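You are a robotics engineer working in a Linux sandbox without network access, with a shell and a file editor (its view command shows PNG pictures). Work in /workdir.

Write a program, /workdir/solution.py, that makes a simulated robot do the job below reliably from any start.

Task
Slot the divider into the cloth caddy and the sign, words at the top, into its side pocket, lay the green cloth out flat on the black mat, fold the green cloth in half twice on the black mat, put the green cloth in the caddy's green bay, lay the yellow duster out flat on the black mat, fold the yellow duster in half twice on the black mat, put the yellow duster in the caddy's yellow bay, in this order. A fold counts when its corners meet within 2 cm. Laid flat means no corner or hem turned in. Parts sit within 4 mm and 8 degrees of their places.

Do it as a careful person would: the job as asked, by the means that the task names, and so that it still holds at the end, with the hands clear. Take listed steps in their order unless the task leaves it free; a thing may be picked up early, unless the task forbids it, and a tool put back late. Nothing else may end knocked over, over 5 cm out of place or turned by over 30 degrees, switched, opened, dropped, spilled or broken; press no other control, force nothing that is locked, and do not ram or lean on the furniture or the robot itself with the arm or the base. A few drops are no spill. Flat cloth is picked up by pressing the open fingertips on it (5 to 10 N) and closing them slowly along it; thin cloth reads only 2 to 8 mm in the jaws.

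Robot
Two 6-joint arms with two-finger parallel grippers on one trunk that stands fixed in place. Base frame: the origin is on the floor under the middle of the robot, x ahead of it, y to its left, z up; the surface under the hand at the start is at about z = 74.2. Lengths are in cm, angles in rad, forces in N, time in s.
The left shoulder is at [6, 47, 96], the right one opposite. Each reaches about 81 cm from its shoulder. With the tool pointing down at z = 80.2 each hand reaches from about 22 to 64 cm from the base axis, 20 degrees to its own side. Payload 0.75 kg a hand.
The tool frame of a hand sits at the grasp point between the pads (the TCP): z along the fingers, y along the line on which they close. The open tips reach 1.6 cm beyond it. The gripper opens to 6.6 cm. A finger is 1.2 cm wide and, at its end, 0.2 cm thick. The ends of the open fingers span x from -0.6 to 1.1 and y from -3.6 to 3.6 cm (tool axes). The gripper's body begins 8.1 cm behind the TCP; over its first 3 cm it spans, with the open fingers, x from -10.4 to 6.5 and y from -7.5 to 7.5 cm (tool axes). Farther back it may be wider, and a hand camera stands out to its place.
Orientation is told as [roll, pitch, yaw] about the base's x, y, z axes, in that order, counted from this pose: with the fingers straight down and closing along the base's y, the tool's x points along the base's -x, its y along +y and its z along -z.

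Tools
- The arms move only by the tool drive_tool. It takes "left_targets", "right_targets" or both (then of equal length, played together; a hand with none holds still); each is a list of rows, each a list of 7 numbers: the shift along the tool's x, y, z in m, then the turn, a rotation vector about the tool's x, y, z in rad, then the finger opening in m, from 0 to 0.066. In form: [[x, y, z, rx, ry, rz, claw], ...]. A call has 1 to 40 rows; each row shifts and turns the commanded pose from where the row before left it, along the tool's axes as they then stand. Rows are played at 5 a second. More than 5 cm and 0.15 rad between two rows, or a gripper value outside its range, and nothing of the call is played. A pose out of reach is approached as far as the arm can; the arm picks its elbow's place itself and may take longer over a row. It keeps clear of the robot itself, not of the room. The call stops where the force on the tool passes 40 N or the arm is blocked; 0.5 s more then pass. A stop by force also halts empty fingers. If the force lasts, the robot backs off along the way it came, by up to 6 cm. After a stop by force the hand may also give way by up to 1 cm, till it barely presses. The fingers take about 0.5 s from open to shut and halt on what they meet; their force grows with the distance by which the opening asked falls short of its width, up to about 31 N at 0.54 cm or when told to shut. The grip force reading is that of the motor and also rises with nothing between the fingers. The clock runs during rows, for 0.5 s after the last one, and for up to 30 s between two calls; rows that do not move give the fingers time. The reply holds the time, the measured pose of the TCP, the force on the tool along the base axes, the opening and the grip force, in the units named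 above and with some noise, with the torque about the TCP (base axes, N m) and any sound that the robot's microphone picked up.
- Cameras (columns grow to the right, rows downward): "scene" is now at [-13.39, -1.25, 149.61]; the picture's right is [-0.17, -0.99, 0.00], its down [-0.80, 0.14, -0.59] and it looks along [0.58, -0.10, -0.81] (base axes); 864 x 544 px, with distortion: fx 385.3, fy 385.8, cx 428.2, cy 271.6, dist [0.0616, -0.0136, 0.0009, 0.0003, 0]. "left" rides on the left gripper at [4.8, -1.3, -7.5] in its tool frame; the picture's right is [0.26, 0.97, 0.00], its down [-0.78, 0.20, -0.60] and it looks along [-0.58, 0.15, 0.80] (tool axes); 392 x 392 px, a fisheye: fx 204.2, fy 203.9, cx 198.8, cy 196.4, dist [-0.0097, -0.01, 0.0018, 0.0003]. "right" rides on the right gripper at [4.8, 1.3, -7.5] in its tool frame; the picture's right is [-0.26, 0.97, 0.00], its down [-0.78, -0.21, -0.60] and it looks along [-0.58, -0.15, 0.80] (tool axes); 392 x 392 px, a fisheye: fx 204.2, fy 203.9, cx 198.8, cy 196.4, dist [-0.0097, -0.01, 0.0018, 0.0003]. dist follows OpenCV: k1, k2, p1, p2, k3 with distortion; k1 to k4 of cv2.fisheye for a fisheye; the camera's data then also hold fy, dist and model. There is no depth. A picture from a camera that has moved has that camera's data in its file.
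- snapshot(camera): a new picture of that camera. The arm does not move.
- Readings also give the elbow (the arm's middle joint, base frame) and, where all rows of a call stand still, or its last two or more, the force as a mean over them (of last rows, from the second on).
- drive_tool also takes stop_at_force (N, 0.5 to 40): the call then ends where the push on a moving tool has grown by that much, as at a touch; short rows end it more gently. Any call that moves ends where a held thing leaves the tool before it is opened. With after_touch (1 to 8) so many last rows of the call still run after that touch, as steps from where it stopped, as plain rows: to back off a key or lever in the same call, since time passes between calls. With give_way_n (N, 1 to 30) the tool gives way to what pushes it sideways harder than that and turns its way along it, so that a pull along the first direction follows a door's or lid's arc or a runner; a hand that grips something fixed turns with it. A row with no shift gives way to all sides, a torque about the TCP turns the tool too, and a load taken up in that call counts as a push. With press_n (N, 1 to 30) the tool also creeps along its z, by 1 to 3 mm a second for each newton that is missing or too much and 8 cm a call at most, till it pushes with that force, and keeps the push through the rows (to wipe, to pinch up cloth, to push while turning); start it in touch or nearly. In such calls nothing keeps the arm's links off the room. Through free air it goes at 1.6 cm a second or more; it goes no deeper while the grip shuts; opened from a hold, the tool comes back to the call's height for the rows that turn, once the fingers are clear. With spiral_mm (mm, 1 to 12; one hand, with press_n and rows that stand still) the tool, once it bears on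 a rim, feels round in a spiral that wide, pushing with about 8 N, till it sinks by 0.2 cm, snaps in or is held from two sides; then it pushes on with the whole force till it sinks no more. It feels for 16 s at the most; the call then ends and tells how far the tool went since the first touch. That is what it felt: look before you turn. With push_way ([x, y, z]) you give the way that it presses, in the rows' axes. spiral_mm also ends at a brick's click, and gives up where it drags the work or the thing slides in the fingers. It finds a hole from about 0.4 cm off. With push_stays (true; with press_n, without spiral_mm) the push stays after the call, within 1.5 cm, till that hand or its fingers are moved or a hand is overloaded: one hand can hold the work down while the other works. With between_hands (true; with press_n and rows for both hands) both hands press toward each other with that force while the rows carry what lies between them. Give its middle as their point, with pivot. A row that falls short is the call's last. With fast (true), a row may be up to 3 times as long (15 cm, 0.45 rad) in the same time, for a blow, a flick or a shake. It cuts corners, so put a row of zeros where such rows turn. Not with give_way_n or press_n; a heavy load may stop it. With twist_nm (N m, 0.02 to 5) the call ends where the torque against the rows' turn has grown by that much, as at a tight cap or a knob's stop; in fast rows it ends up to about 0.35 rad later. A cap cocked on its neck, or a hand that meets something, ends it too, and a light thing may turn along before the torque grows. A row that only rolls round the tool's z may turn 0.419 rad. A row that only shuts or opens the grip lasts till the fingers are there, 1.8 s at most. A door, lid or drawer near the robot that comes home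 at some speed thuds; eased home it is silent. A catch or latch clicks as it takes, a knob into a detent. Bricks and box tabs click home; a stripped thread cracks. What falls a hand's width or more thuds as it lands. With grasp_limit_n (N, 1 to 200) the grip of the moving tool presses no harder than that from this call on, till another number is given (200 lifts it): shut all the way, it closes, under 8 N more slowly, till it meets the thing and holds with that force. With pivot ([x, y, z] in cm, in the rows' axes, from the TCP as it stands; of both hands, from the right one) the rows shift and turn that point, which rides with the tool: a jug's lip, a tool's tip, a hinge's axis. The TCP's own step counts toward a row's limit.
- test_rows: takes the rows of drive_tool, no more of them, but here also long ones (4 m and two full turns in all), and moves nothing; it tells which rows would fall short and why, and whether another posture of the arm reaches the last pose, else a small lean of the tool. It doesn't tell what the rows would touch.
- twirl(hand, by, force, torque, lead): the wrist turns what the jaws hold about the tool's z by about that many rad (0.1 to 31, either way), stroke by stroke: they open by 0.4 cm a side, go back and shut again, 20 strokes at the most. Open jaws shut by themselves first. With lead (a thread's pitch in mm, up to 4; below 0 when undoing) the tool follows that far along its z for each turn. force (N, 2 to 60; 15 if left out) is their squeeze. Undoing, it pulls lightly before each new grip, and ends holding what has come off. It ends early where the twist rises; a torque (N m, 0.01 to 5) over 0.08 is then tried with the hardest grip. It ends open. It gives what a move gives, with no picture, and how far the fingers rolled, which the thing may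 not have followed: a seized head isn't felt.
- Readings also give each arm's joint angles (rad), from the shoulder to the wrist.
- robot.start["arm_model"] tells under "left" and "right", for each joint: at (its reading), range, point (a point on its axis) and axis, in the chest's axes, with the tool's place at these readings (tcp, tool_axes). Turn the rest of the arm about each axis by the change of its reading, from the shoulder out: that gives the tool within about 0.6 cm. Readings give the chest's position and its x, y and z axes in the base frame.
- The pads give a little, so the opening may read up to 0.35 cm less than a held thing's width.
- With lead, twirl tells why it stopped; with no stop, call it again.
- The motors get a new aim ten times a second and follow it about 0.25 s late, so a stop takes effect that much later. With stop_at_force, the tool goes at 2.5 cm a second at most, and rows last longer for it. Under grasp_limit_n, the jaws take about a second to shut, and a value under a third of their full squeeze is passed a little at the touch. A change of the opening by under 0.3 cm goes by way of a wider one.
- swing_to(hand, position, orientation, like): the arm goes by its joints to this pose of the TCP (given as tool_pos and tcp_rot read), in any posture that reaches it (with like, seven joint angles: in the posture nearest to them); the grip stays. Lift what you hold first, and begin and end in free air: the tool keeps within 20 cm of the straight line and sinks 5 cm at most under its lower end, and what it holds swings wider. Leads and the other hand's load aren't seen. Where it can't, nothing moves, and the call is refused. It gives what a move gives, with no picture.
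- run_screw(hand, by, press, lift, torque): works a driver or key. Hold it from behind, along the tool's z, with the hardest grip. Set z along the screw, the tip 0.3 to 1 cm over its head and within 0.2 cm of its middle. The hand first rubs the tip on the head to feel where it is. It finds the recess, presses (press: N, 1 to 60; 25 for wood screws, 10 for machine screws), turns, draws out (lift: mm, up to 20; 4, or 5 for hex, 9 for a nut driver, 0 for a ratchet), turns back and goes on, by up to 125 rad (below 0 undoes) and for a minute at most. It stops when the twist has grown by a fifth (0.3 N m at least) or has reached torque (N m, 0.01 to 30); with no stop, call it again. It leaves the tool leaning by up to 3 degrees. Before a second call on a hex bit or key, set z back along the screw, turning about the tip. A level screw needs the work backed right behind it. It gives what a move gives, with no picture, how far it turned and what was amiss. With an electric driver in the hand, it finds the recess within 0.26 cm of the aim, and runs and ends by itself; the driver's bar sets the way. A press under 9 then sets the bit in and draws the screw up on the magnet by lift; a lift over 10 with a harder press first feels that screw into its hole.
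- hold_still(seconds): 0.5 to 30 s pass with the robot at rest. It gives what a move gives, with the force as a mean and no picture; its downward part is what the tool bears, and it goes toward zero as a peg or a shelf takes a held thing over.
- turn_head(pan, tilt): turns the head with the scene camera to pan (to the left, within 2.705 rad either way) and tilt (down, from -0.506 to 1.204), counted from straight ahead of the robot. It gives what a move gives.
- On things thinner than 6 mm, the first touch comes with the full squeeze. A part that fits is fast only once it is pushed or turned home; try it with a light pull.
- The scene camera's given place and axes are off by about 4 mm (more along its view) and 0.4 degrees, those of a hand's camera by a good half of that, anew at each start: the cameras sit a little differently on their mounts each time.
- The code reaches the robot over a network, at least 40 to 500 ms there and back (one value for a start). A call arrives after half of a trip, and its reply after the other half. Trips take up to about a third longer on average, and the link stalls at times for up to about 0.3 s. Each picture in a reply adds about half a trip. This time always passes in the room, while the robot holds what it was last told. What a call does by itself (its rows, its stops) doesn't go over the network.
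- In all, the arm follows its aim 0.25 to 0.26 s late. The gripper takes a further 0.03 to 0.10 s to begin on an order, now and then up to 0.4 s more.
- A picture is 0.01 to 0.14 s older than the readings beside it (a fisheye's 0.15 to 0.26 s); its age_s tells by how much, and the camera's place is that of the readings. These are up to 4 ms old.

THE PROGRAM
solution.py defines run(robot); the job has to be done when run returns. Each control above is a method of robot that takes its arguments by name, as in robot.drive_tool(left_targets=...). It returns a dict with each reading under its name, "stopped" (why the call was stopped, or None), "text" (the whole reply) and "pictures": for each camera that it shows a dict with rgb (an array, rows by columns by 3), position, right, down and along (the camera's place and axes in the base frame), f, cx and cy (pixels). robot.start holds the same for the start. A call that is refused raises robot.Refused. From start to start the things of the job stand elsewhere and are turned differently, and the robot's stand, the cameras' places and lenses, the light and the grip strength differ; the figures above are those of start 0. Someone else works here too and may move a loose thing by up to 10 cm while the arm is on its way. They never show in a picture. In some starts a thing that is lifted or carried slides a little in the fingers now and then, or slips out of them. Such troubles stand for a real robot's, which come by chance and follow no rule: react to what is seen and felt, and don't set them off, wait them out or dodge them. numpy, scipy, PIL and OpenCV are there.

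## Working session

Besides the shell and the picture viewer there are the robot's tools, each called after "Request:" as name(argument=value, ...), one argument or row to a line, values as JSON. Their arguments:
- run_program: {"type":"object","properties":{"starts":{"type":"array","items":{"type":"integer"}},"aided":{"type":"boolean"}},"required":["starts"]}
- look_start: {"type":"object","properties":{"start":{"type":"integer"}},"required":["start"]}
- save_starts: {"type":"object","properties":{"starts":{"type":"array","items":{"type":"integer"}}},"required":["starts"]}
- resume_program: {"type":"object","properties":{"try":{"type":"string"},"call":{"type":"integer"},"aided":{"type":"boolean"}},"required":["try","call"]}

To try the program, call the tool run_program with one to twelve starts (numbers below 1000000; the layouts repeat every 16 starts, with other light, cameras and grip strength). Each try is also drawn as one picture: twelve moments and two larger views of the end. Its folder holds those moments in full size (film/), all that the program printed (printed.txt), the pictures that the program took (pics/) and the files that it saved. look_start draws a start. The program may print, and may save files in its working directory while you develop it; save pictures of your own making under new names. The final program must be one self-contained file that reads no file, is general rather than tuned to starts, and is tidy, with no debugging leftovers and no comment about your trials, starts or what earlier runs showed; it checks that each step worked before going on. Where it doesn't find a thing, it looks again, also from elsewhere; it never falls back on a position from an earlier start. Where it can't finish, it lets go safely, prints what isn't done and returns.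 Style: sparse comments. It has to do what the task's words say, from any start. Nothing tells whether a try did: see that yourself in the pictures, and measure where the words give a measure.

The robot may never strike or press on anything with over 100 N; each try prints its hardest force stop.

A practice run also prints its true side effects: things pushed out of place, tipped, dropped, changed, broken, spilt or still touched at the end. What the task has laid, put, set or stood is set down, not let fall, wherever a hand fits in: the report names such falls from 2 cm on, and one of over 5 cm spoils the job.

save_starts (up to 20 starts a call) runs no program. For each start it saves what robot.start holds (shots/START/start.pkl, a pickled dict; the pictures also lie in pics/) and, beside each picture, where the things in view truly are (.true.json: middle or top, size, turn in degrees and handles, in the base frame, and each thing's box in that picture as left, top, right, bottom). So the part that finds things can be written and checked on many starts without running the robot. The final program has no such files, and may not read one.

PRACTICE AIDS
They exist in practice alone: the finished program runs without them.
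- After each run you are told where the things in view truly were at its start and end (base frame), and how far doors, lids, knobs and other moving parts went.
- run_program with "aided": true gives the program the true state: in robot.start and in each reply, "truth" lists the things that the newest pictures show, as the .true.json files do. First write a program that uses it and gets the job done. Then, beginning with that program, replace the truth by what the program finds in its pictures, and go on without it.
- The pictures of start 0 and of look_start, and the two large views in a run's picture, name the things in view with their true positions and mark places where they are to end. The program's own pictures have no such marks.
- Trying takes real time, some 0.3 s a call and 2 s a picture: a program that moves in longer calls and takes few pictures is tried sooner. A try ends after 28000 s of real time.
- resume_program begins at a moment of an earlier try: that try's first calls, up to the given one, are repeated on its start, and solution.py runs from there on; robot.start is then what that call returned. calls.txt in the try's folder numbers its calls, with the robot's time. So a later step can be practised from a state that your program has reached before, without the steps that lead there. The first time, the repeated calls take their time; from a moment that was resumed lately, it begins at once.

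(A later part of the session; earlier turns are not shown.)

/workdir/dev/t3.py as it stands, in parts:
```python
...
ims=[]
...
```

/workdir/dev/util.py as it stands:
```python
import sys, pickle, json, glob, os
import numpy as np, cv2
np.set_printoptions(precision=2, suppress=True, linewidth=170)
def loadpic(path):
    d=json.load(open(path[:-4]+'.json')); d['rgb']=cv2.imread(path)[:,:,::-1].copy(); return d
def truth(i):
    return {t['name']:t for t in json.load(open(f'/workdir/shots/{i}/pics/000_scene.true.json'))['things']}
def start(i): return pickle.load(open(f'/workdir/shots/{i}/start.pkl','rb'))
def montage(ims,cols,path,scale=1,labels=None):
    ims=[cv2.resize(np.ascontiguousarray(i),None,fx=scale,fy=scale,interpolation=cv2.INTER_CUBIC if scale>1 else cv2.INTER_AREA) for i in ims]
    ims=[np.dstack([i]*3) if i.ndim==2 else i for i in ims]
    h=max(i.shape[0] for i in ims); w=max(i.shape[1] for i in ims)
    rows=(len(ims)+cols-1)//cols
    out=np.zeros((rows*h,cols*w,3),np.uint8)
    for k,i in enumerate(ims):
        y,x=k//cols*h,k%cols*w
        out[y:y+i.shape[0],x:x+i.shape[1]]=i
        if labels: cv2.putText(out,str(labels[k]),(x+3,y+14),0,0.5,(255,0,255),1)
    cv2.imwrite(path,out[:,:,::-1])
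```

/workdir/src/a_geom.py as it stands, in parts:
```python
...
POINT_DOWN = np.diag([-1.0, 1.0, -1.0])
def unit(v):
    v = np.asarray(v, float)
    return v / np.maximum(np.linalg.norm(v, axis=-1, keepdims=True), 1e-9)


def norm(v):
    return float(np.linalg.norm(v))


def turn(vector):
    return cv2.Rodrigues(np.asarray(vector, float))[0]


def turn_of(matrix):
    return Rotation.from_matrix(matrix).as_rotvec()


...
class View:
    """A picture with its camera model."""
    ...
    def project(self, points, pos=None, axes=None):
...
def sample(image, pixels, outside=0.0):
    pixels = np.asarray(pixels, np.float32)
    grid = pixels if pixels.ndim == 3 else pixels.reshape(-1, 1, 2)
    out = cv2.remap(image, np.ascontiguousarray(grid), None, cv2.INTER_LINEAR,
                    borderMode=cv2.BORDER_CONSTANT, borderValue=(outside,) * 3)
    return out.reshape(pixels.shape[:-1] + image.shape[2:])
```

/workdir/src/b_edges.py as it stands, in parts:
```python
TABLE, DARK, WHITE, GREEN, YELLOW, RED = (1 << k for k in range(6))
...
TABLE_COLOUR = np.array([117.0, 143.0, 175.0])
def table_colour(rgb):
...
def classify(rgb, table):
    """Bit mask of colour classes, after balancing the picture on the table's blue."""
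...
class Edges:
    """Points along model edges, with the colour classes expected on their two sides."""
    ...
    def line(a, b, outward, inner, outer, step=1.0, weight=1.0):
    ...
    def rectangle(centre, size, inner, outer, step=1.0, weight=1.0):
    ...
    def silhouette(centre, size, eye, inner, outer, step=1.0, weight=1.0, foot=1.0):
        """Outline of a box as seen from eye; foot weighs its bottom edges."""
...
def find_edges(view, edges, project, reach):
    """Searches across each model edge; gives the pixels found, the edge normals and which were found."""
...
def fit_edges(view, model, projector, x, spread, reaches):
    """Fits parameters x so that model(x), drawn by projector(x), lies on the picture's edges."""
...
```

View /workdir/v/a.png

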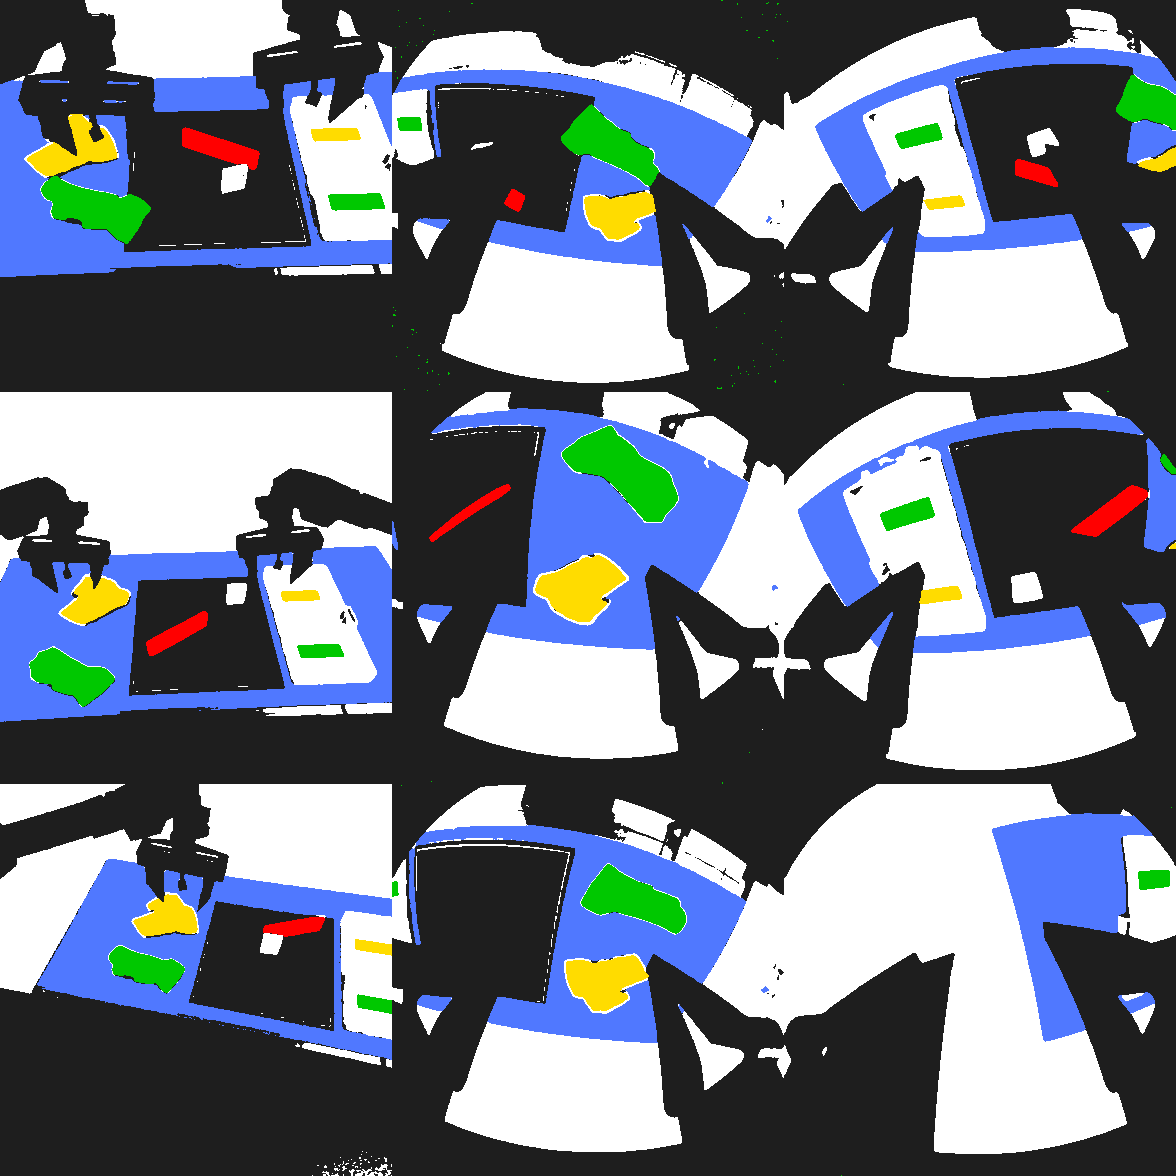

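```bash
cd /workdir; cat > dev/p_calib.py <<'EOF'
import pickle, time
def run(robot):
    s=robot.start
    rp=lambda r: Rotation.from_euler('xyz',r).as_matrix()@POINT_DOWN
    cmd={h:(np.array(s[h+'_tool_pos']),rp(s[h+'_tcp_rot'])) for h in('left','right')}
    my=[t for t in s['truth'] if t['name']=='black mat'][0]['top'][1]
    def rows(h,p,R,n,g):
        p0,Ra=cmd[h]; out=[]
        w=turn_of(Ra.T@R)/n
        for i in range(n):
            out.append([*(Ra.T@(p-p0)/n/100),*w,g]); Ra=Ra@turn(w)
        cmd[h]=(p,R); return out
    def ori(h,p,yaw,tilt):
        d=unit(np.array(p[:2])-[6,47 if h=='left' else -47])
        return turn(np.r_[d[1],-d[0],0]*tilt)@turn([0,0,yaw])@POINT_DOWN
    def go(g=0.066,**t):
        n=2
        t={h:(np.array(p,float),ori(h,p,a,b)) for h,(p,a,b) in t.items()}
        for h,(p,R) in t.items():
            n=max(n,int(norm(p-cmd[h][0])/3.5)+1,int(norm(turn_of(cmd[h][1].T@R))/0.13)+1)
        r=robot.drive_tool(**{h+'_targets':rows(h,p,R,n,g)+[[0]*6+[g]]*2 for h,(p,R) in t.items()})
        if r['stopped'] or 'short' in r['text']: print(r['text'])
        return r
    log=[]
    def shot(h,r):
        log.append((h,{k:v for k,v in r.items() if k not in('text','pictures')},cmd[h],robot.snapshot(camera=h)['pictures'][h]))
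    go(left=([25,42,105],0,0),right=([25,-45,105],0,0))
    robot.turn_head(pan=0.0,tilt=0.9)
    scene=robot.snapshot(camera='scene')['pictures']['scene']
    c=my-29.5
    R=[([42,c,95],0,0),([46,c,86],0,0),([48,c-10,86],0,0),([48,c,87],-1.57,0),([48,c,86],-1.57,-0.2),([48,c,87],1.57,0),([56,c,88],0.8,0.2),([36,c,88],0,0),([35,my-12,88],0,0),([35,my-12,88],1.2,0),([48,my-8,88],0.7,0.3),([58,my-14,87],0,0.5),([40,my+5,88],0.7,0.5),([34,my,98],0,0)]
    for q in R: shot('right',go(right=q))
    go(right=([25,-45,105],0,0))
    L=[([36,my+20,95],0,0),([36,my+30,89],0,0),([50,my+28,88],0,0),([50,my+28,88],-1.5,0),([56,my+18,87],-0.6,0.45),([35,my+14,88],0,0),([35,my+14,88],-1.2,0),([35,my+14,88],1.2,0),([42,my+4,88],-0.8,0.5),([36,my+12,100],-0.5,0.2)]
    for k,q in enumerate(L): shot('left',go(left=q,g=0.066 if k<8 else [0.03,0][k-8]))
    pickle.dump((log,scene,s['truth'],s['arm_model']),open('log.pkl','wb'))
EOF
cat src/a_geom.py dev/p_calib.py > solution.py
```

```text
(no output)
```

Request:
run_program(
  starts=[1,2,8,13],
  aided=true,
)

```text
start 1: the program ran to its end; ended at 76 s after 52 calls; force stops 0; side effects: none; picture: runs/004_start1/film.png
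truly, at the start (base frame, cm): red divider middle [52.1, -8.3, 76.7], turned -116.0 degrees; white sign middle [42.7, -10.6, 77.7], turned -76.0 degrees; green cloth middle [37.0, 18.4, 77.0], its own corners [[42.8, 25.4, 74.6], [33.9, 20.5, 74.3], [29.9, 11.3, 74.8], [40.1, 28.1, 79.7]], 20% lying open; black mat top [47.7, -6.5, 74.2], turned -90.0 degrees; caddy's green bay top [38.4, -36.0, 74.4], turned -90.0 degrees; yellow duster middle [56.7, 24.0, 75.5], its own corners [[58.2, 31.0, 74.1], [60.7, 20.0, 74.1], [59.5, 19.0, 77.2], [52.7, 35.1, 74.2]], 31% lying open; caddy's yellow bay top [57.6, -36.0, 74.4], turned -90.0 degrees; cloth caddy middle [48.0, -37.0, 76.0], turned -90.0 degrees
truly, at the end (base frame, cm): red divider middle [52.1, -8.3, 76.7], turned -116.0 degrees; white sign middle [42.7, -10.6, 77.7], turned -76.0 degrees; green cloth middle [37.0, 18.4, 77.0], its own corners [[42.8, 25.4, 74.6], [33.9, 20.5, 74.3], [29.9, 11.3, 74.8], [40.1, 28.1, 79.7]], 20% lying open; black mat top [47.7, -6.5, 74.2], turned -90.0 degrees; caddy's green bay top [38.4, -36.0, 74.4], turned -90.0 degrees; yellow duster middle [56.7, 24.0, 75.5], its own corners [[58.2, 31.0, 74.1], [60.7, 20.0, 74.1], [59.5, 19.0, 77.2], [52.7, 35.1, 74.2]], 31% lying open; caddy's yellow bay top [57.6, -36.0, 74.4], turned -90.0 degrees; cloth caddy middle [48.0, -37.0, 76.0], turned -90.0 degrees

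start 2: the program ran to its end; ended at 78 s after 52 calls; force stops 0; side effects: none; picture: runs/004_start2/film.png
truly, at the start (base frame, cm): red divider middle [54.6, -0.7, 76.7], turned -90.0 degrees; white sign middle [50.0, 8.1, 77.7], turned -125.0 degrees; green cloth middle [38.3, 35.3, 77.0], its own corners [[44.4, 42.5, 74.8], [35.5, 38.1, 74.3], [31.3, 28.3, 74.3], [43.6, 43.6, 78.7]], 19% lying open; black mat top [47.7, 3.5, 74.2], turned -90.0 degrees; caddy's green bay top [38.4, -26.0, 74.4], turned -90.0 degrees; yellow duster middle [56.7, 34.0, 75.5], its own corners [[58.2, 41.0, 74.1], [60.7, 29.9, 74.1], [59.5, 29.0, 77.2], [52.8, 45.1, 74.2]], 31% lying open; caddy's yellow bay top [57.6, -26.0, 74.4], turned -90.0 degrees; light switch middle [78.7, -65.0, 115.0], turned to 9.0 degrees (shut -9.0, open 9.0)
truly, at the end (base frame, cm): red divider middle [54.6, -0.7, 76.7], turned -90.0 degrees; white sign middle [50.0, 8.1, 77.7], turned -125.0 degrees; green cloth middle [38.3, 35.3, 77.0], its own corners [[44.4, 42.5, 74.8], [35.5, 38.1, 74.3], [31.3, 28.3, 74.3], [43.6, 43.6, 78.7]], 19% lying open; black mat top [47.7, 3.5, 74.2], turned -90.0 degrees; caddy's green bay top [38.4, -26.0, 74.4], turned -90.0 degrees; yellow duster middle [56.7, 34.0, 75.5], its own corners [[58.2, 41.0, 74.1], [60.7, 29.9, 74.1], [59.5, 29.0, 77.2], [52.8, 45.1, 74.2]], 31% lying open; caddy's yellow bay top [57.6, -26.0, 74.4], turned -90.0 degrees; cloth caddy middle [48.0, -27.0, 76.0], turned -90.0 degrees
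truly, parts that move: light switch turns from -9 (shut) to 9 (open) degrees: 9 at the start, 9 to 9 on the way, 9 at the end
time: 42.5
left_tool_pos: [24.97, 41.89, 104.95]
left_tcp_rot: [-0.011, 0.005, 0.002]
left_force: [1.1, -0.5, 0.1]
left_ft_torque: [0.01, -0.02, 0.04]
left_grip_width: 6.61
left_finger_force: 0.1
left_joint angles: [0.253, -0.539, 0.0, 2.107, 0.01, 1.578, 0.253]
left_elbow: [-4.0, 49.61, 124.79]
right_tool_pos: [35.45, 4.06, 94.71]
right_tcp_rot: [0.023, -0.086, 0.134]
right_force: [-2.9, -6.4, -0.5]
right_ft_torque: [0.02, -0.05, 0.08]
right_grip_width: 6.61
right_finger_force: 0.1
right_joint angles: [1.066, 1.011, 0.0, 0.302, -0.056, 1.761, 0.916]
right_elbow: [19.8, -22.01, 106.89]
right hand out of reach, approached as far as the arm can: row 6 (row 6: the arm is stretched; short by 0.7 cm and 0.052 rad)
right joints allow a turn about the tool's z of: [2.094, -3.84]
chest position: [0.0, 0.0, 96.0]
chest axes: [[1.0, 0.0, 0.0], [0.0, 1.0, 0.0], [0.0, 0.0, 1.0]]
head pan, tilt: [-0.002, 0.899]

start 8: the program ran to its end; ended at 88 s after 52 calls; force stops 0; side effects: none; picture: runs/004_start8/film.png
truly, at the start (base frame, cm): red divider middle [52.8, -5.1, 76.7], turned -94.0 degrees; white sign middle [48.5, 0.2, 77.7], turned -69.0 degrees; green cloth middle [34.3, 30.0, 76.9], its own corners [[40.6, 36.7, 74.5], [31.8, 32.2, 74.3], [26.2, 25.2, 74.9], [38.2, 39.3, 77.9]], 20% lying open; black mat top [47.7, -1.5, 74.2], turned -90.0 degrees; caddy's green bay top [38.4, -31.0, 74.4], turned -90.0 degrees; yellow duster middle [63.1, 30.5, 75.7], its own corners [[66.1, 37.8, 74.1], [66.4, 25.7, 74.1], [62.4, 30.7, 77.0], [60.3, 42.1, 74.3]], 31% lying open; caddy's yellow bay top [57.6, -31.0, 74.4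], turned -90.0 degrees; cloth caddy middle [48.0, -32.0, 76.0], turned -90.0 degrees
truly, at the end (base frame, cm): red divider middle [52.8, -5.1, 76.7], turned -94.0 degrees; white sign middle [48.5, 0.2, 77.7], turned -69.0 degrees; green cloth middle [34.3, 30.0, 76.9], its own corners [[40.6, 36.7, 74.5], [31.8, 32.2, 74.3], [26.2, 25.2, 74.9], [38.2, 39.3, 77.9]], 20% lying open; black mat top [47.7, -1.5, 74.2], turned -90.0 degrees; caddy's green bay top [38.4, -31.0, 74.4], turned -90.0 degrees; yellow duster middle [63.1, 30.5, 75.7], its own corners [[66.1, 37.8, 74.1], [66.4, 25.7, 74.1], [62.4, 30.7, 77.0], [60.3, 42.1, 74.3]], 31% lying open; caddy's yellow bay top [57.6, -31.0, 74.4], turned -90.0 degrees; cloth caddy middle [48.0, -32.0, 76.0], turned -90.0 degrees

start 13: the program ran to its end; ended at 90 s after 52 calls; force stops 0; side effects: none; picture: runs/004_start13/film.png
truly, at the start (base frame, cm): red divider middle [47.3, 8.9, 76.7], turned -74.0 degrees; white sign middle [39.6, -7.8, 77.7], turned -89.0 degrees; green cloth middle [35.8, 35.8, 76.9], its own corners [[39.2, 44.3, 74.5], [32.0, 37.4, 74.3], [30.4, 28.5, 74.3], [37.3, 45.7, 78.0]], 19% lying open; black mat top [47.7, 3.5, 74.2], turned -90.0 degrees; caddy's green bay top [38.4, -26.0, 74.4], turned -90.0 degrees; yellow duster middle [62.2, 33.0, 75.6], its own corners [[64.2, 41.1, 74.1], [66.0, 28.5, 74.1], [61.8, 31.9, 77.7], [58.2, 44.5, 74.1]], 33% lying open; caddy's yellow bay top [57.6, -26.0, 74.4], turned -90.0 degrees; cloth caddy middle [48.0, -27.0, 76.0], turned -90.0 degrees
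truly, at the end (base frame, cm): red divider middle [47.3, 8.9, 76.7], turned -74.0 degrees; white sign middle [39.6, -7.8, 77.7], turned -89.0 degrees; green cloth middle [35.8, 35.8, 76.9], its own corners [[39.2, 44.3, 74.5], [32.0, 37.4, 74.3], [30.4, 28.5, 74.3], [37.3, 45.7, 78.0]], 19% lying open; black mat top [47.7, 3.5, 74.2], turned -90.0 degrees; caddy's green bay top [38.4, -26.0, 74.4], turned -90.0 degrees; yellow duster middle [62.2, 33.0, 75.6], its own corners [[64.2, 41.1, 74.1], [66.0, 28.5, 74.1], [61.8, 31.9, 77.7], [58.2, 44.5, 74.1]], 33% lying open; caddy's yellow bay top [57.6, -26.0, 74.4], turned -90.0 degrees; cloth caddy middle [48.0, -27.0, 76.0], turned -90.0 degrees
time: 49.9
left_tool_pos: [24.93, 42.05, 104.91]
left_tcp_rot: [-0.005, -0.002, 0.002]
left_force: [1.2, 0.4, 0.6]
left_ft_torque: [-0.02, 0.02, 0.04]
left_grip_width: 6.59
left_finger_force: 0.1
left_joint angles: [0.251, -0.546, 0.0, 2.112, 0.005, 1.574, 0.251]
left_elbow: [-4.11, 49.6, 124.69]
right_tool_pos: [35.34, 4.34, 96.31]
right_tcp_rot: [0.056, -0.094, 0.136]
right_force: [-2.4, -4.7, 0.3]
right_ft_torque: [-0.04, 0.0, 0.05]
right_grip_width: 6.59
right_finger_force: 0.1
right_joint angles: [1.065, 1.011, 0.0, 0.246, -0.042, 1.784, 0.915]
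right_elbow: [19.8, -22.0, 106.92]
right hand out of reach, approached as far as the arm can: row 6 (row 6: the arm is stretched; short by 0.7 cm and 0.052 rad)
right joints allow a turn about the tool's z of: [2.094, -3.84]
chest position: [0.01, -0.01, 95.99]
chest axes: [[1.0, 0.0, 0.0], [0.0, 1.0, 0.0], [0.0, 0.0, 1.0]]
head pan, tilt: [-0.002, 0.902]
```

```bash
cd /workdir; ls runs
```

```text
002_start0
003_start0
004_start1
004_start13
004_start2
004_start8
```

```bash
cd /workdir; ls -l --time-style=full-iso runs/004_*/log.pkl runs/004_*/solution.py | awk '{print $7,$9}'; cat > dev/t4.py <<'EOF'
from t3 import *
def finger_mask(v,h,opening):
    # camera in the tool frame
    sg=1 if h=='right' else -1
    pos=np.array([4.8,1.3*sg,-7.5]); ax=np.array([[-0.26*sg,0.97,0],[-0.78,-0.205*sg,-0.6],[-0.58,-0.15*sg,0.8]]).T
    m=np.zeros(v.rgb.shape[:2],np.uint8)
    for s in (-1,1):
        pts=[]
        for z,x0,x1,y1 in ((1.9,-0.9,0.9,0.5),(-2.5,-1.3,1.5,2.6),(-3.5,-1.5,2.3,4.5),(-6,-2.2,2.3,5),(-9,-2.5,2.0,5)):
            pts.append([[x,s*(opening/2+y),z] for x,y in ((x0,-.15),(x1,-.15),(x1,y1),(x0,y1))])
        pts=np.array(pts)
        for a,b in zip(pts,pts[1:]):
            for t in np.linspace(0,1,5)[:-1]:
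                q=np.vstack([a+(b-a)*t,a+(b-a)*(t+.25)])
                cv2.fillConvexPoly(m,cv2.convexHull(v.project(q,pos,ax).astype(np.int32)),1)
    yy,xx=np.indices(m.shape)
    m[np.hypot(xx-v.centre[0],yy-v.centre[1])>205]=1
    m[350:]=1
    return m>0
def world(m,eye):
    cad=m+[0.3,-29.5,1.8]
    return Edges(Edges.rectangle(m,(39,37),DARK,TABLE,0.7),Edges.silhouette(cad,(37.6,18.6,4),eye,WHITE,TABLE|DARK,0.7,foot=0.1),
      Edges.rectangle(m+[-9.2,-29.55,0.1],(4,11),GREEN,WHITE,0.6),Edges.rectangle(m+[10,-29.55,0.1],(4,11),YELLOW,WHITE,0.6),
      Edges.rectangle(m+[4.6,-0.5,-0.2],(54.6,120),TABLE,WHITE|DARK,2.5,0.1))
if __name__=='__main__':
  out={}
  for st in (1,2,8,13):
    log,scene,tr,am=pickle.load(open(f'/workdir/runs/004_start{st}/log.pkl','rb'))
    m=np.array([t for t in tr if t['name']=='black mat'][0]['top']); ims=[]; out[st]=[]
    for h,r,cmd,p in log:
        v=View(p); tc=table_colour(v.rgb); v.classes=classify(v.rgb,tc if tc is not None else TABLE_COLOUR*1.05)
        fm=finger_mask(v,h,r[h+'_grip_width']); v.classes[fm]=0
        tcp=np.array(r[h+'_tool_pos'])
        proj=lambda x:(lambda P:v.project(P,tcp+x[:3]+turn(x[3:])@(v.pos-tcp),turn(x[3:])@v.axes))
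        e=world(m,v.pos)
        x,n,C=fit_edges(v,lambda x:e,proj,np.zeros(6),[1]*3+[.06]*3,(30,20,12,6,3,2,2))
        Rt=Rotation.from_euler('xyz',r[h+'_tcp_rot']).as_matrix()@POINT_DOWN
        if st in(1,2): print(st,h[0],tcp.round(0),n,x[:3],np.degrees(x[3:]),'tool',np.degrees(Rt.T@x[3:]),'sd',np.sqrt(np.diag(C))[:3].max().round(2),'lag',tcp-cmd[0])
        out[st].append((h,r,x,n,C,v.pos,v.axes,m))
        im=v.rgb.copy(); im[fm]=im[fm]//2+np.array([60,0,0],np.uint8)
        for q in proj(x)(e.points): cv2.circle(im,tuple(int(round(a)) for a in q),1,(255,0,0),-1)
        ims.append(im)
    if st==1: montage([ims[k] for k in (1,3,4,8,11,13,15,16,18,20,22,23)],4,'/workdir/v/a.png')
    out[st]=(out[st],am)
  pickle.dump(out,open('/workdir/dev/calib.pkl','wb'))
EOF
cd dev; time python3 t4.py
```

```text
17:23:07.533936915 runs/004_start1/log.pkl
17:21:22.223460624 runs/004_start1/solution.py
17:23:28.993937820 runs/004_start13/log.pkl
17:21:34.463615979 runs/004_start13/solution.py
17:23:22.981937567 runs/004_start2/log.pkl
17:21:35.197081904 runs/004_start2/solution.py
17:23:24.185937618 runs/004_start8/log.pkl
17:21:34.068969947 runs/004_start8/solution.py
1 r [ 42. -36.  95.] 250 [-0.09 -0.47 -0.14] [-3.9   0.23  4.37] tool [ 3.93  0.29 -4.34] sd 0.38 lag [-0.49 -0.23 -0.3 ]
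1 r [ 46. -36.  86.] 193 [-0.03 -0.22 -0.  ] [-3.51  0.78  5.12] tool [ 3.55  0.82 -5.09] sd 0.26 lag [-0.5   0.26 -0.13]
1 r [ 48. -46.  86.] 79 [-0.18 -0.21 -0.32] [-1.71  1.08  5.15] tool [ 1.73  1.15 -5.12] sd 0.47 lag [-0.21  0.23  0.07]
1 r [ 48. -36.  87.] 132 [ 0.05 -0.27 -0.16] [-2.35 -0.32  4.53] tool [-0.26 -2.38 -4.52] sd 0.31 lag [-0.19  0.    0.01]
1 r [ 48. -36.  86.] 114 [ 0.1  -0.34 -0.04] [-2.21 -0.41  4.27] tool [-0.57 -3.02 -3.72] sd 0.39 lag [-0.15  0.07  0.06]
1 r [ 48. -36.  86.] 218 [ 0.01 -0.44 -0.06] [-4.31  0.65  5.04] tool [-0.65  4.4  -4.96] sd 0.19 lag [-0.1   0.41 -0.63]
1 r [ 56. -36.  88.] 170 [-0.19 -0.08 -0.18] [-4.45  0.78  4.66] tool [ 1.69  3.28 -5.33] sd 0.22 lag [-0.43  0.42 -0.13]
1 r [ 36. -36.  88.] 242 [-0.05 -0.43 -0.06] [-3.44  0.36  5.36] tool [ 3.49  0.43 -5.32] sd 0.24 lag [-0.03  0.01 -0.07]
1 r [ 35. -19.  88.] 302 [ 0.2  -0.48  0.06] [-3.46 -1.32  5.04] tool [ 3.5  -1.29 -5.02] sd 0.33 lag [-0.07 -0.2   0.08]
1 r [ 35. -19.  88.] 288 [ 0.3  -0.64  0.02] [-4.13 -1.    4.9 ] tool [ 2.45  3.49 -4.89] sd 0.23 lag [ 0.04 -0.1   0.14]
1 r [ 48. -14.  88.] 148 [ 0.01 -0.01 -0.06] [-4.69 -0.42  4.24] tool [ 2.44  2.7  -5.18] sd 0.57 lag [-0.41  0.17  0.2 ]
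1 r [ 58. -20.  87.] 144 [-0.21  0.53 -0.42] [-4.99 -0.31  4.47] tool [ 2.66  0.95 -6.08] sd 0.35 lag [-0.35  0.15 -0.15]
1 r [40. -2. 88.] 101 [-0.06 -0.09 -0.17] [-4.2  -1.76  4.38] tool [ 1.88  1.92 -5.72] sd 0.63 lag [-0.06 -0.04  0.08]
1 r [34. -7. 97.] 279 [ 0.26 -0.35 -0.08] [-3.77 -2.54  3.21] tool [ 3.8  -2.58 -3.14] sd 0.29 lag [-0.04 -0.05 -0.67]
1 l [36. 14. 95.] 127 [ 0.11 -0.22  0.23] [-0.92 -2.04 -2.68] tool [ 0.9  -2.04  2.69] sd 0.63 lag [-0.11  0.32  0.06]
1 l [36. 23. 89.] 35 [ 0.07 -0.35  0.18] [-1.52 -1.5  -2.39] tool [ 1.5  -1.49  2.41] sd 0.76 lag [-0.11 -0.35 -0.36]
1 l [50. 21. 88.] 11 [-0.   -0.02  0.01] [-0.06 -0.07 -0.13] tool [ 0.06 -0.07  0.13] sd 1.0 lag [-0.35 -0.3   0.09]
1 l [50. 21. 88.] 177 [ 0.01 -0.29  0.13] [ 0.6  -2.21 -2.86] tool [-2.24  0.46  2.87] sd 0.72 lag [-0.26 -0.27 -0.16]
1 l [56. 12. 87.] 57 [ 0.24 -0.5   0.28] [ 0.32 -1.6  -2.73] tool [ 0.11 -1.08  2.99] sd 0.86 lag [-0.24  0.13 -0.15]
1 l [35.  7. 87.] 116 [-0.15 -0.5   0.16] [-0.95 -2.15 -2.87] tool [ 0.9  -2.19  2.86] sd 0.67 lag [-0.02 -0.05 -0.77]
1 l [35.  8. 87.] 259 [-0.13 -0.54  0.08] [-0.61 -2.2  -2.94] tool [-1.86 -1.37  2.92] sd 0.31 lag [-0.08  0.01 -0.76]
1 l [35.  7. 87.] 36 [ 0.22 -0.23 -0.16] [-1.41 -0.71 -2.37] tool [1.19 1.   2.38] sd 0.91 lag [-0.16 -0.02 -0.68]
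1 l [42. -2. 88.] 183 [-0.22 -0.44  0.35] [-0.5  -2.75 -3.14] tool [ 0.08 -2.02  3.69] sd 0.49 lag [-0.17  0.07 -0.02]
1 l [36.  6. 99.] 185 [ 0.15 -0.24 -0.03] [-0.89 -1.91 -2.43] tool [ 0.24 -1.92  2.57] sd 0.62 lag [ 0.05  0.1  -1.38]
2 r [ 42. -26.  95.] 225 [0.04 0.04 0.04] [ 0.89 -0.17 -2.76] tool [-0.9  -0.11  2.76] sd 0.42 lag [-0.18 -0.46 -0.41]
2 r [ 46. -26.  86.] 179 [0.07 0.   0.15] [ 0.85 -0.03 -2.98] tool [-0.85  0.04  2.97] sd 0.25 lag [-0.28 -0.36 -0.38]
2 r [ 48. -36.  85.] 80 [0.06 0.02 0.1 ] [ 0.23 -0.44 -2.9 ] tool [-0.27 -0.38  2.9 ] sd 0.46 lag [ 0.09 -0.23 -0.87]
2 r [ 48. -27.  87.] 151 [0.12 0.29 0.06] [-0.05 -0.14 -2.99] tool [-0.08 -0.04  3.  ] sd 0.25 lag [-0.03 -0.52 -0.32]
2 r [ 48. -27.  86.] 135 [ 0.13  0.3  -0.01] [-0.51 -0.35 -2.89] tool [-0.03  0.02  2.95] sd 0.25 lag [-0.08 -0.51 -0.29]
2 r [ 48. -26.  86.] 245 [ 0.08 -0.2   0.04] [ 1.24 -0.42 -2.73] tool [ 0.35 -1.27  2.72] sd 0.17 lag [-0.03 -0.16 -1.07]
2 r [ 56. -26.  88.] 150 [ 0.08 -0.16  0.21] [ 1.59 -0.01 -2.7 ] tool [-0.64 -0.92  2.93] sd 0.22 lag [-0.38 -0.18 -0.32]
2 r [ 36. -26.  87.] 218 [-0.03 -0.    0.16] [ 0.94 -0.02 -2.95] tool [-0.95  0.07  2.95] sd 0.26 lag [ 0.18 -0.41 -0.59]
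2 r [35. -9. 87.] 288 [-0.14 -0.02  0.15] [ 1.27  0.1  -2.84] tool [-1.26  0.18  2.84] sd 0.28 lag [ 0.12 -0.49 -0.66]
2 r [35. -9. 87.] 286 [-0.02 -0.04  0.2 ] [ 1.24  0.32 -2.83] tool [-0.83 -0.99  2.83] sd 0.19 lag [ 0.18 -0.46 -0.71]
2 r [48. -5. 87.] 155 [-0.11 -0.15  0.24] [ 1.81  0.47 -2.61] tool [-0.9  -0.84  2.96] sd 0.33 lag [-0.08 -0.44 -0.88]
2 r [ 58. -11.  86.] 163 [-0.1  -0.13  0.15] [ 2.11 -0.04 -2.5 ] tool [-0.98 -0.79  3.02] sd 0.33 lag [-0.22 -0.52 -0.73]
2 r [40.  8. 87.] 104 [0.05 0.08 0.17] [ 1.83  1.09 -2.46] tool [-0.84 -0.71  3.07] sd 0.89 lag [-0.04 -0.55 -1.27]
2 r [35.  4. 95.] 247 [0.07 0.03 0.29] [ 1.57  0.27 -2.22] tool [-1.39  0.    2.35] sd 0.28 lag [ 1.45  0.56 -3.29]
2 l [36. 24. 95.] 115 [-0.29  0.08 -0.03] [-0.1   1.8   3.13] tool [ 0.13  1.8  -3.13] sd 0.71 lag [-0.2   0.17 -0.01]
2 l [36. 33. 89.] 17 [ 0.05 -0.11 -0.01] [-0.6  -0.08  0.37] tool [ 0.61 -0.08 -0.36] sd 0.76 lag [ 0.02 -0.3  -0.19]
2 l [50. 31. 88.] 12 [-0.   -0.14  0.  ] [-0.73  0.09  0.16] tool [ 0.73  0.09 -0.15] sd 1.0 lag [-0.3  -0.23  0.  ]
2 l [50. 31. 88.] 206 [ 0.19 -0.07  0.11] [-1.03  1.69  3.13] tool [ 1.74 -0.92 -3.14] sd 0.58 lag [-0.21 -0.2   0.02]
2 l [56. 22. 87.] 50 [-0.11  0.09 -0.14] [-0.56  1.    3.36] tool [-0.48  0.68 -3.46] sd 0.86 lag [-0.28  0.1  -0.03]
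2 l [35. 17. 88.] 108 [-0.2   0.29 -0.19] [0.16 1.61 3.26] tool [-0.15  1.64 -3.24] sd 0.68 lag [ 0.19 -0.05 -0.39]
2 l [35. 18. 88.] 243 [0.18 0.13 0.21] [-0.17  2.07  3.36] tool [ 2.02  0.61 -3.35] sd 0.37 lag [ 0.04  0.   -0.44]
2 l [35. 18. 88.] 42 [-0.46 -0.05  0.11] [0.52 1.25 2.76] tool [-1.36 -0.   -2.75] sd 0.91 lag [ 0.    0.03 -0.41]
2 l [42.  8. 88.] 137 [0.32 0.28 0.05] [-0.81  2.78  3.46] tool [ 0.61  1.31 -4.27] sd 0.44 lag [-0.28  0.07 -0.04]
2 l [36. 15. 99.] 202 [-0.16  0.2   0.27] [-0.35  1.97  2.9 ] tool [ 0.76  1.4  -3.15] sd 0.59 lag [-0.24 -0.01 -0.94]
real	0m4.500s
user	0m4.508s
sys	0m0.132s
```

View /workdir/v/a.png

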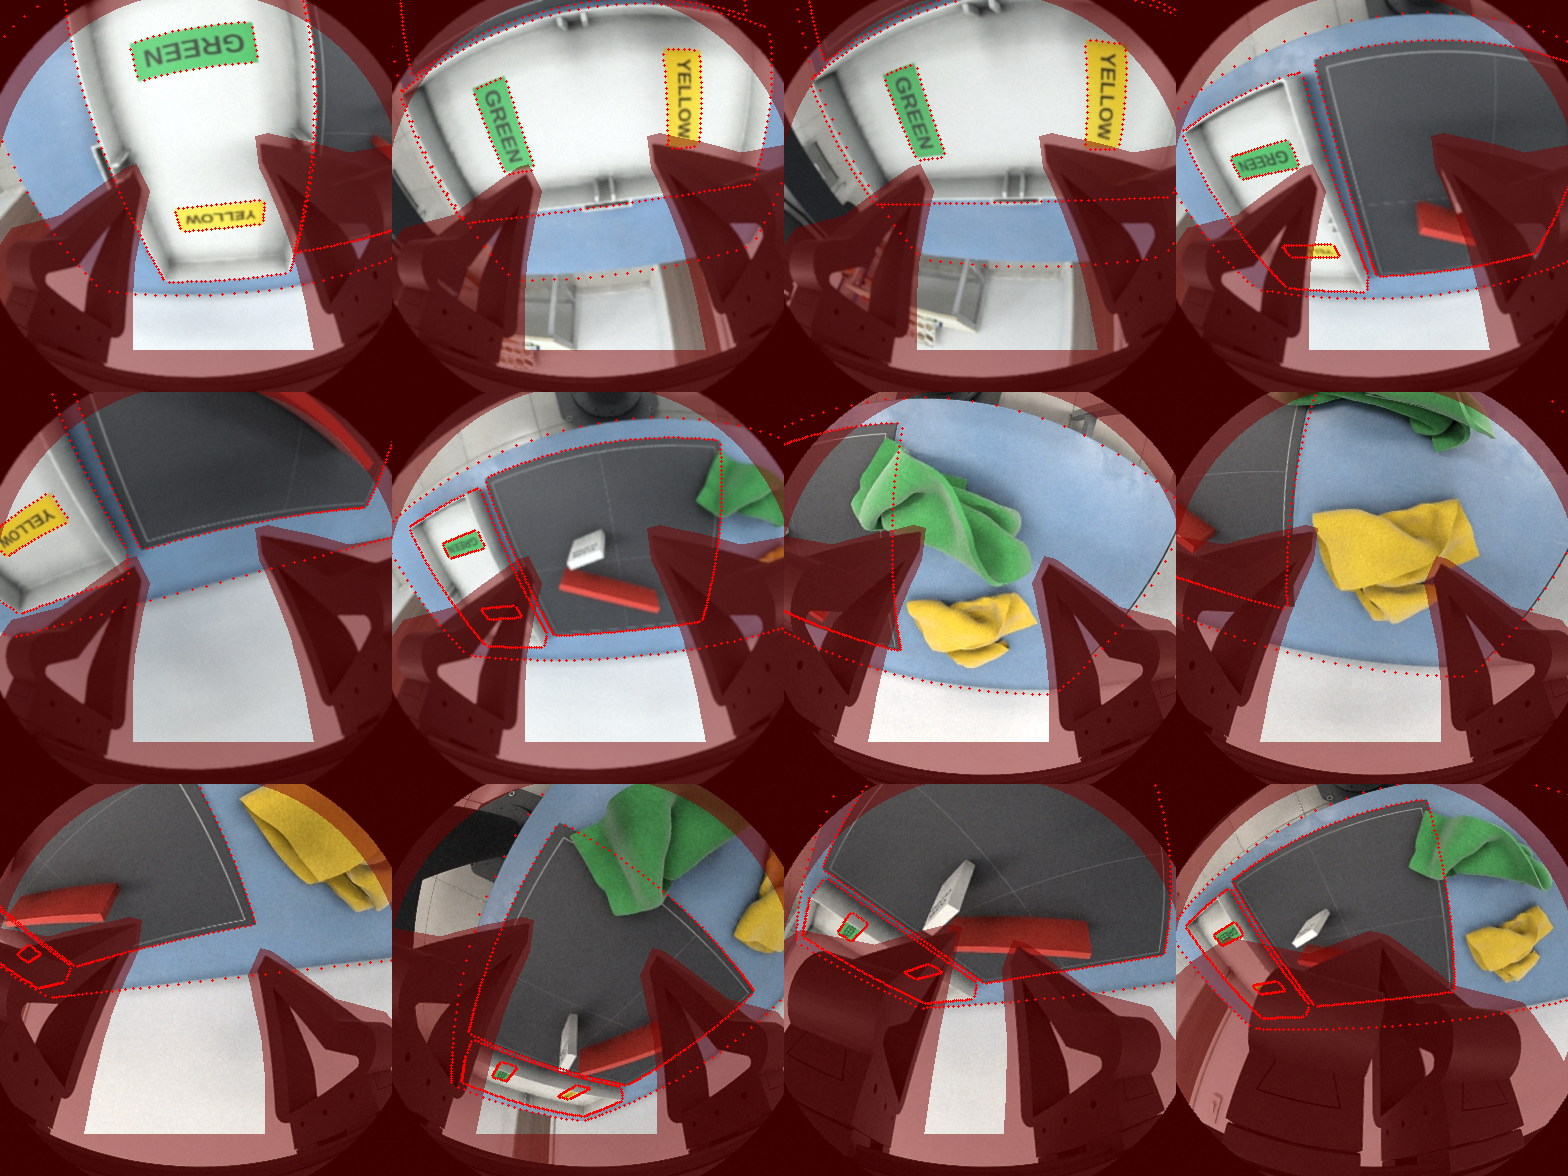

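```bash
cd /workdir; cat > dev/t5.py <<'EOF'
from t3 import *
D=pickle.load(open('/workdir/dev/calib.pkl','rb'))
def chain(am,q):
    R=np.eye(3); t=np.zeros(3); out=[]
    for i in (0,1,3,4,5,6):
        a=R@np.array(am['axis'][i]); p=R@np.array(am['point'][i])+t
        out.append((a,p+[0,0,96]))
        T=turn(unit(a)*(q[i]-am['at'][i])); R=T@R; t=T@(t-p)+p
    return out,R@np.array(am['tcp'])+t+[0,0,96]
def design(am,r,h,campos):
    q=r[h+'_joint angles']; J,tcp0=chain(am,q); tcp=np.array(r[h+'_tool_pos'])
    Rt=Rotation.from_euler('xyz',r[h+'_tcp_rot']).as_matrix()@POINT_DOWN
    cols=[np.r_[np.cross(a,tcp-p),a] for a,p in J]
    # gravity arms
    masses=[(1,(J[1][1]+J[2][1])/2,1),(1,(J[2][1]+J[4][1])/2,2),(0.8,J[4][1]+Rt[:,2]*8,5)]
    tau=[sum(m*np.cross(c-p,[0,0,-1])@a for m,c,k in masses if k>=i)/100 for i,(a,p) in enumerate(J)]
    sag=[cols[i]*tau[i] for i in (1,2,3,4)]
    shift=[np.r_[e,0,0,0] for e in np.eye(3)]
    mount=[np.r_[Rt@e,0,0,0] for e in np.eye(3)]+[np.r_[np.cross(Rt@e,tcp-campos),Rt@e] for e in np.eye(3)]
    tool=[np.r_[0,0,0,Rt@e] for e in np.eye(3)]
    base=[np.r_[0,0,0,e] for e in np.eye(3)]
    scale=[cols[i]*(q[k]-am['at'][k]) for i,k in enumerate((0,1,3,4,5,6))]
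    return np.array(cols+sag+shift+mount+tool+base+scale).T
G=dict(j=6,sag=4,shift=3,mp=3,mr=3,tool=3,base=3,scale=6)
def run(sp,noise=(0.08,0.003),show=False):
    sig=np.concatenate([np.broadcast_to(sp.get(k,1e-6),n) for k,n in G.items()]); errs=[]
    for st,(log,am) in D.items():
        for hand in ('left','right'):
            L=[l for l in log if l[0]==hand and l[3]>75]
            A=[design(am[hand],l[1],hand,l[5]) for l in L]
            N=np.diag([noise[0]]*3+[noise[1]]*3)**2
            W=[np.linalg.inv(l[4]/12+N) for l in L]
            def sol(ks):
                H=np.diag(sig**-2.)+sum(A[k].T@W[k]@A[k] for k in ks); return np.linalg.solve(H,sum(A[k].T@W[k]@L[k][2] for k in ks))
            if show: print(st,hand,sol(range(len(L)))[sig>1e-5]*np.concatenate([np.full(n,1 if k in('shift','mp') else 57.3) for k,n in G.items()])[sig>1e-5])
            for k in range(len(L)):
                if L[k][3]>140: errs.append(L[k][2]-A[k]@sol([j for j in range(len(L)) if j!=k]))
    e=np.array(errs); print(sp,'\n   LOO rms',np.sqrt((e**2).mean(0))*[1,1,1,57.3,57.3,57.3],'max',np.abs(e).max(0)*[1,1,1,57.3,57.3,57.3])
run(dict(shift=.5,tool=.05,mp=.2))
run(dict(j=.04,mp=.2,mr=.004,shift=.2))
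run(dict(j=.04,mp=.2,mr=.004,shift=.2,sag=.03))
run(dict(j=.04,mp=.2,mr=.004,shift=.2,tool=.05),show=True)
run(dict(j=.02,mp=.2,mr=.004,shift=.5,tool=.05,base=.02))
run(dict(j=.02,mp=.2,mr=.004,shift=.5,tool=.05,base=.02,sag=.02,scale=.005))
run(dict(j=.02,mp=.3,mr=.004,shift=.5,tool=.05,sag=.02,scale=.01))
EOF
cd dev; time python3 t5.py
```

```text
{'shift': 0.5, 'tool': 0.05, 'mp': 0.2} 
   LOO rms [0.21 0.23 0.18 1.22 1.16 0.47] max [0.68 0.99 0.62 3.69 4.15 1.95]
{'j': 0.04, 'mp': 0.2, 'mr': 0.004, 'shift': 0.2} 
   LOO rms [0.11 0.09 0.08 0.25 0.27 0.12] max [0.31 0.23 0.21 0.96 0.79 0.44]
{'j': 0.04, 'mp': 0.2, 'mr': 0.004, 'shift': 0.2, 'sag': 0.03} 
   LOO rms [0.11 0.09 0.09 0.24 0.27 0.12] max [0.3  0.21 0.23 0.84 0.75 0.44]
1 left [ 0.83 -0.5   0.61 -1.73 -2.04 -0.59 -0.24 -0.03 -0.04  0.05  0.03  0.02 -0.    0.01  0.    0.31  0.08  0.93]
1 right [ 1.34 -0.03  0.17 -4.21  1.24 -0.55  0.56  0.13 -0.02  0.19  0.09 -0.02 -0.02  0.03 -0.01 -0.07  0.41 -0.95]
2 left [-0.51  0.11 -0.69  1.85  1.69  0.81  0.14  0.09 -0.01 -0.08  0.21  0.09 -0.03 -0.   -0.03 -0.04  0.18 -1.19]
2 right [-0.2  -0.28  0.33  0.87 -0.62  0.85  0.08 -0.14  0.02  0.1   0.   -0.04  0.    0.01  0.01 -0.11 -0.22  1.48]
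8 left [-0.76 -0.52 -0.01  3.   -0.76  0.65 -0.12  0.18 -0.03  0.16  0.28 -0.01 -0.05  0.02 -0.04 -0.23 -0.21 -0.97]
8 right [ 0.2   0.01  0.06 -0.62  0.47 -1.33  0.34 -0.05 -0.04 -0.09  0.01  0.04 -0.   -0.01 -0.02 -0.07 -0.19 -1.95]
13 left [ 1.05  0.17 -0.59 -2.85  0.86  0.37 -0.01 -0.1  -0.04 -0.19  0.27  0.12 -0.04 -0.02 -0.03  0.33 -0.08 -0.65]
13 right [ 0.26 -0.2   0.08 -0.44 -1.77 -0.67 -0.39 -0.18  0.01  0.15  0.09 -0.14 -0.01  0.01 -0.01  0.06 -0.11 -0.93]
{'j': 0.04, 'mp': 0.2, 'mr': 0.004, 'shift': 0.2, 'tool': 0.05} 
   LOO rms [0.11 0.09 0.08 0.25 0.28 0.12] max [0.3  0.22 0.21 0.92 0.78 0.44]
{'j': 0.02, 'mp': 0.2, 'mr': 0.004, 'shift': 0.5, 'tool': 0.05, 'base': 0.02} 
   LOO rms [0.11 0.09 0.09 0.24 0.28 0.13] max [0.33 0.2  0.26 0.78 0.84 0.44]
{'j': 0.02, 'mp': 0.2, 'mr': 0.004, 'shift': 0.5, 'tool': 0.05, 'base': 0.02, 'sag': 0.02, 'scale': 0.005} 
   LOO rms [0.11 0.09 0.09 0.24 0.28 0.13] max [0.33 0.2  0.26 0.75 0.81 0.35]
{'j': 0.02, 'mp': 0.3, 'mr': 0.004, 'shift': 0.5, 'tool': 0.05, 'sag': 0.02, 'scale': 0.01} 
   LOO rms [0.11 0.09 0.09 0.25 0.28 0.12] max [0.34 0.21 0.24 0.8  0.73 0.31]
real	0m0.736s
user	0m0.860s
sys	0m0.068s
```

```bash
cd /workdir; cat > dev/t6.py <<'EOF'
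from t4 import *
from scipy.optimize import least_squares
# bundle adjustment of the caddy's dimensions
views=[]
for st in (1,2,8,13):
    log,scene,tr,am=pickle.load(open(f'/workdir/runs/004_start{st}/log.pkl','rb'))
    m=np.array([t for t in tr if t['name']=='black mat'][0]['top'])
    for h,r,cmd,p in log[:14]: views.append((p,m,r[h+'_tool_pos']))
for f in ('005','007','010','013','015','018'):
    p=loadpic(f'/workdir/runs/003_start0/pics/{f}_right.png'); v=View(p); views.append((p,np.array([47.7,-6.5,74.2]),v.pos+v.axes[:,2]*9))
V=[]
for p,m,tcp in views:
    v=View(p); tc=table_colour(v.rgb); v.classes=classify(v.rgb,tc if tc is not None else TABLE_COLOUR*1.05)
    v.classes[finger_mask(v,'right',6.6)]=0; tcp=np.array(tcp)
    proj=lambda x:(lambda P:v.project(P,tcp+x[:3]+turn(x[3:])@(v.pos-tcp),turn(x[3:])@v.axes))
    e=world(m,v.pos)
    x,n,C=fit_edges(v,lambda x:e,proj,np.zeros(6),[1]*3+[.06]*3,(30,20,12,6,3,2,2))
    v.pos,v.axes=tcp+x[:3]+turn(x[3:])@(v.pos-tcp)-m,turn(x[3:])@v.axes
    if n>70: V.append(v)
# lines: (name, axis of the free coordinate(s), a, b, outward, inner, outer)
def rect(name,c,s,i,o,zfree):
    L=[]
    for ax in (0,1):
        for sg in (-1,1):
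            a=np.array(c,float); a[ax]+=sg*s[ax]/2; d=np.zeros(3); d[1-ax]=s[1-ax]/2
            L.append((f'{name}{"xy"[ax]}{sg:+d}',ax,a-d,a+d,np.eye(3)[ax]*sg,i,o,zfree))
    return L
L=rect('mat',(0,0,0),(39,37),DARK,TABLE,None)+rect('rim',(0.3,-29.5,3.8),(37.6,18.6),WHITE,TABLE|DARK,'zrim')+rect('g',(-9.2,-29.55,0.1),(4,11),GREEN,WHITE,'zlab')+rect('y',(10,-29.55,0.1),(4,11),YELLOW,WHITE,'zlab')+rect('tab',(4.6,-.5,-.2),(54.6,120),TABLE,WHITE|DARK,None)
obs=[]
for k,v in enumerate(V):
    for j,(nm,ax,a,b,out,i,o,zf) in enumerate(L):
        if nm.startswith('rim') and (v.pos-a)@out>0: continue
        e=Edges.line(a,b,out,i,o,1.0); px,nn,f=find_edges(v,e,v.project,3 if nm[:3]!='tab' else 6)
        if f.sum()>2: obs.append((k,j,e.points[f],px[f],nn[f]))
def res(x):
    out=[]
    for k,j,P,px,nn in obs:
        v=V[k]; c=x[22+6*k:28+6*k]; P=P.copy(); 
        if j>=4: P[:,L[j][1]]+=x[j]
        if L[j][7]: P[:,2]+=x[20 if L[j][7]=='zrim' else 21]
        out.append(((v.project(P,v.pos+c[:3],turn(c[3:])@v.axes)-px)*nn).sum(1))
    return np.concatenate(out+[x*0.3])
r=least_squares(res,np.zeros(22+6*len(V)),loss='cauchy',f_scale=0.5,max_nfev=12)
for j,l in enumerate(L): print(l[0],round(l[2][l[1]]+r.x[j],2),end='; ')
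print('zrim',3.8+r.x[20],'zlab',0.1+r.x[21],np.median(abs(r.fun)))
for k,v in enumerate(V): c=r.x[22+6*k:28+6*k]; v.pos=v.pos+c[:3]; v.axes=turn(c[3:])@v.axes
ims=[]
for v,cy,z in ((V[-1],-38.8,3.8),(V[-4],-38.8,3.8),(V[-2],-38.8,3.8),(V[-3],-20.5,3.8),(V[2],-38.8,3.8),(V[5],-38.8,3.8)):
    X,Y=np.meshgrid(np.arange(4,-4,-0.02)+0.3,np.arange(3,-3,-0.02)+cy,indexing='ij')
    im=sample(v.rgb,v.project(at(np.stack([X,Y],-1),z))); print(v.pos)
    for t in range(0,400,50): im[t,::5]=(255,0,0)
    for t in range(0,300,50): im[::5,t]=(255,0,0)
    ims.append(im)
montage(ims,3,'/workdir/v/a.png',1.5)
EOF
cd dev; time python3 t6.py
```

```text
matx-1 -19.5; matx+1 19.5; maty-1 -18.5; maty+1 18.5; rimx-1 -18.52; rimx+1 19.14; rimy-1 -38.79; rimy+1 -20.14; gx-1 -11.29; gx+1 -7.32; gy-1 -34.97; gy+1 -23.98; yx-1 7.97; yx+1 11.91; yy-1 -34.96; yy+1 -24.02; tabx-1 -22.49; tabx+1 32.04; taby-1 -60.84; taby+1 59.92; zrim 3.833580900104336 zlab 0.26220003315927043 0.10271734989670572
[  0.83 -37.42  18.46]
[  1.2  -32.4   17.13]
[ -1.01 -30.73  23.74]
[ -1.31 -28.98  17.35]
[ -4.72 -38.01  19.6 ]
[ -0.38 -33.77  20.12]
real	1m24.898s
user	1m27.666s
sys	0m1.129s
```

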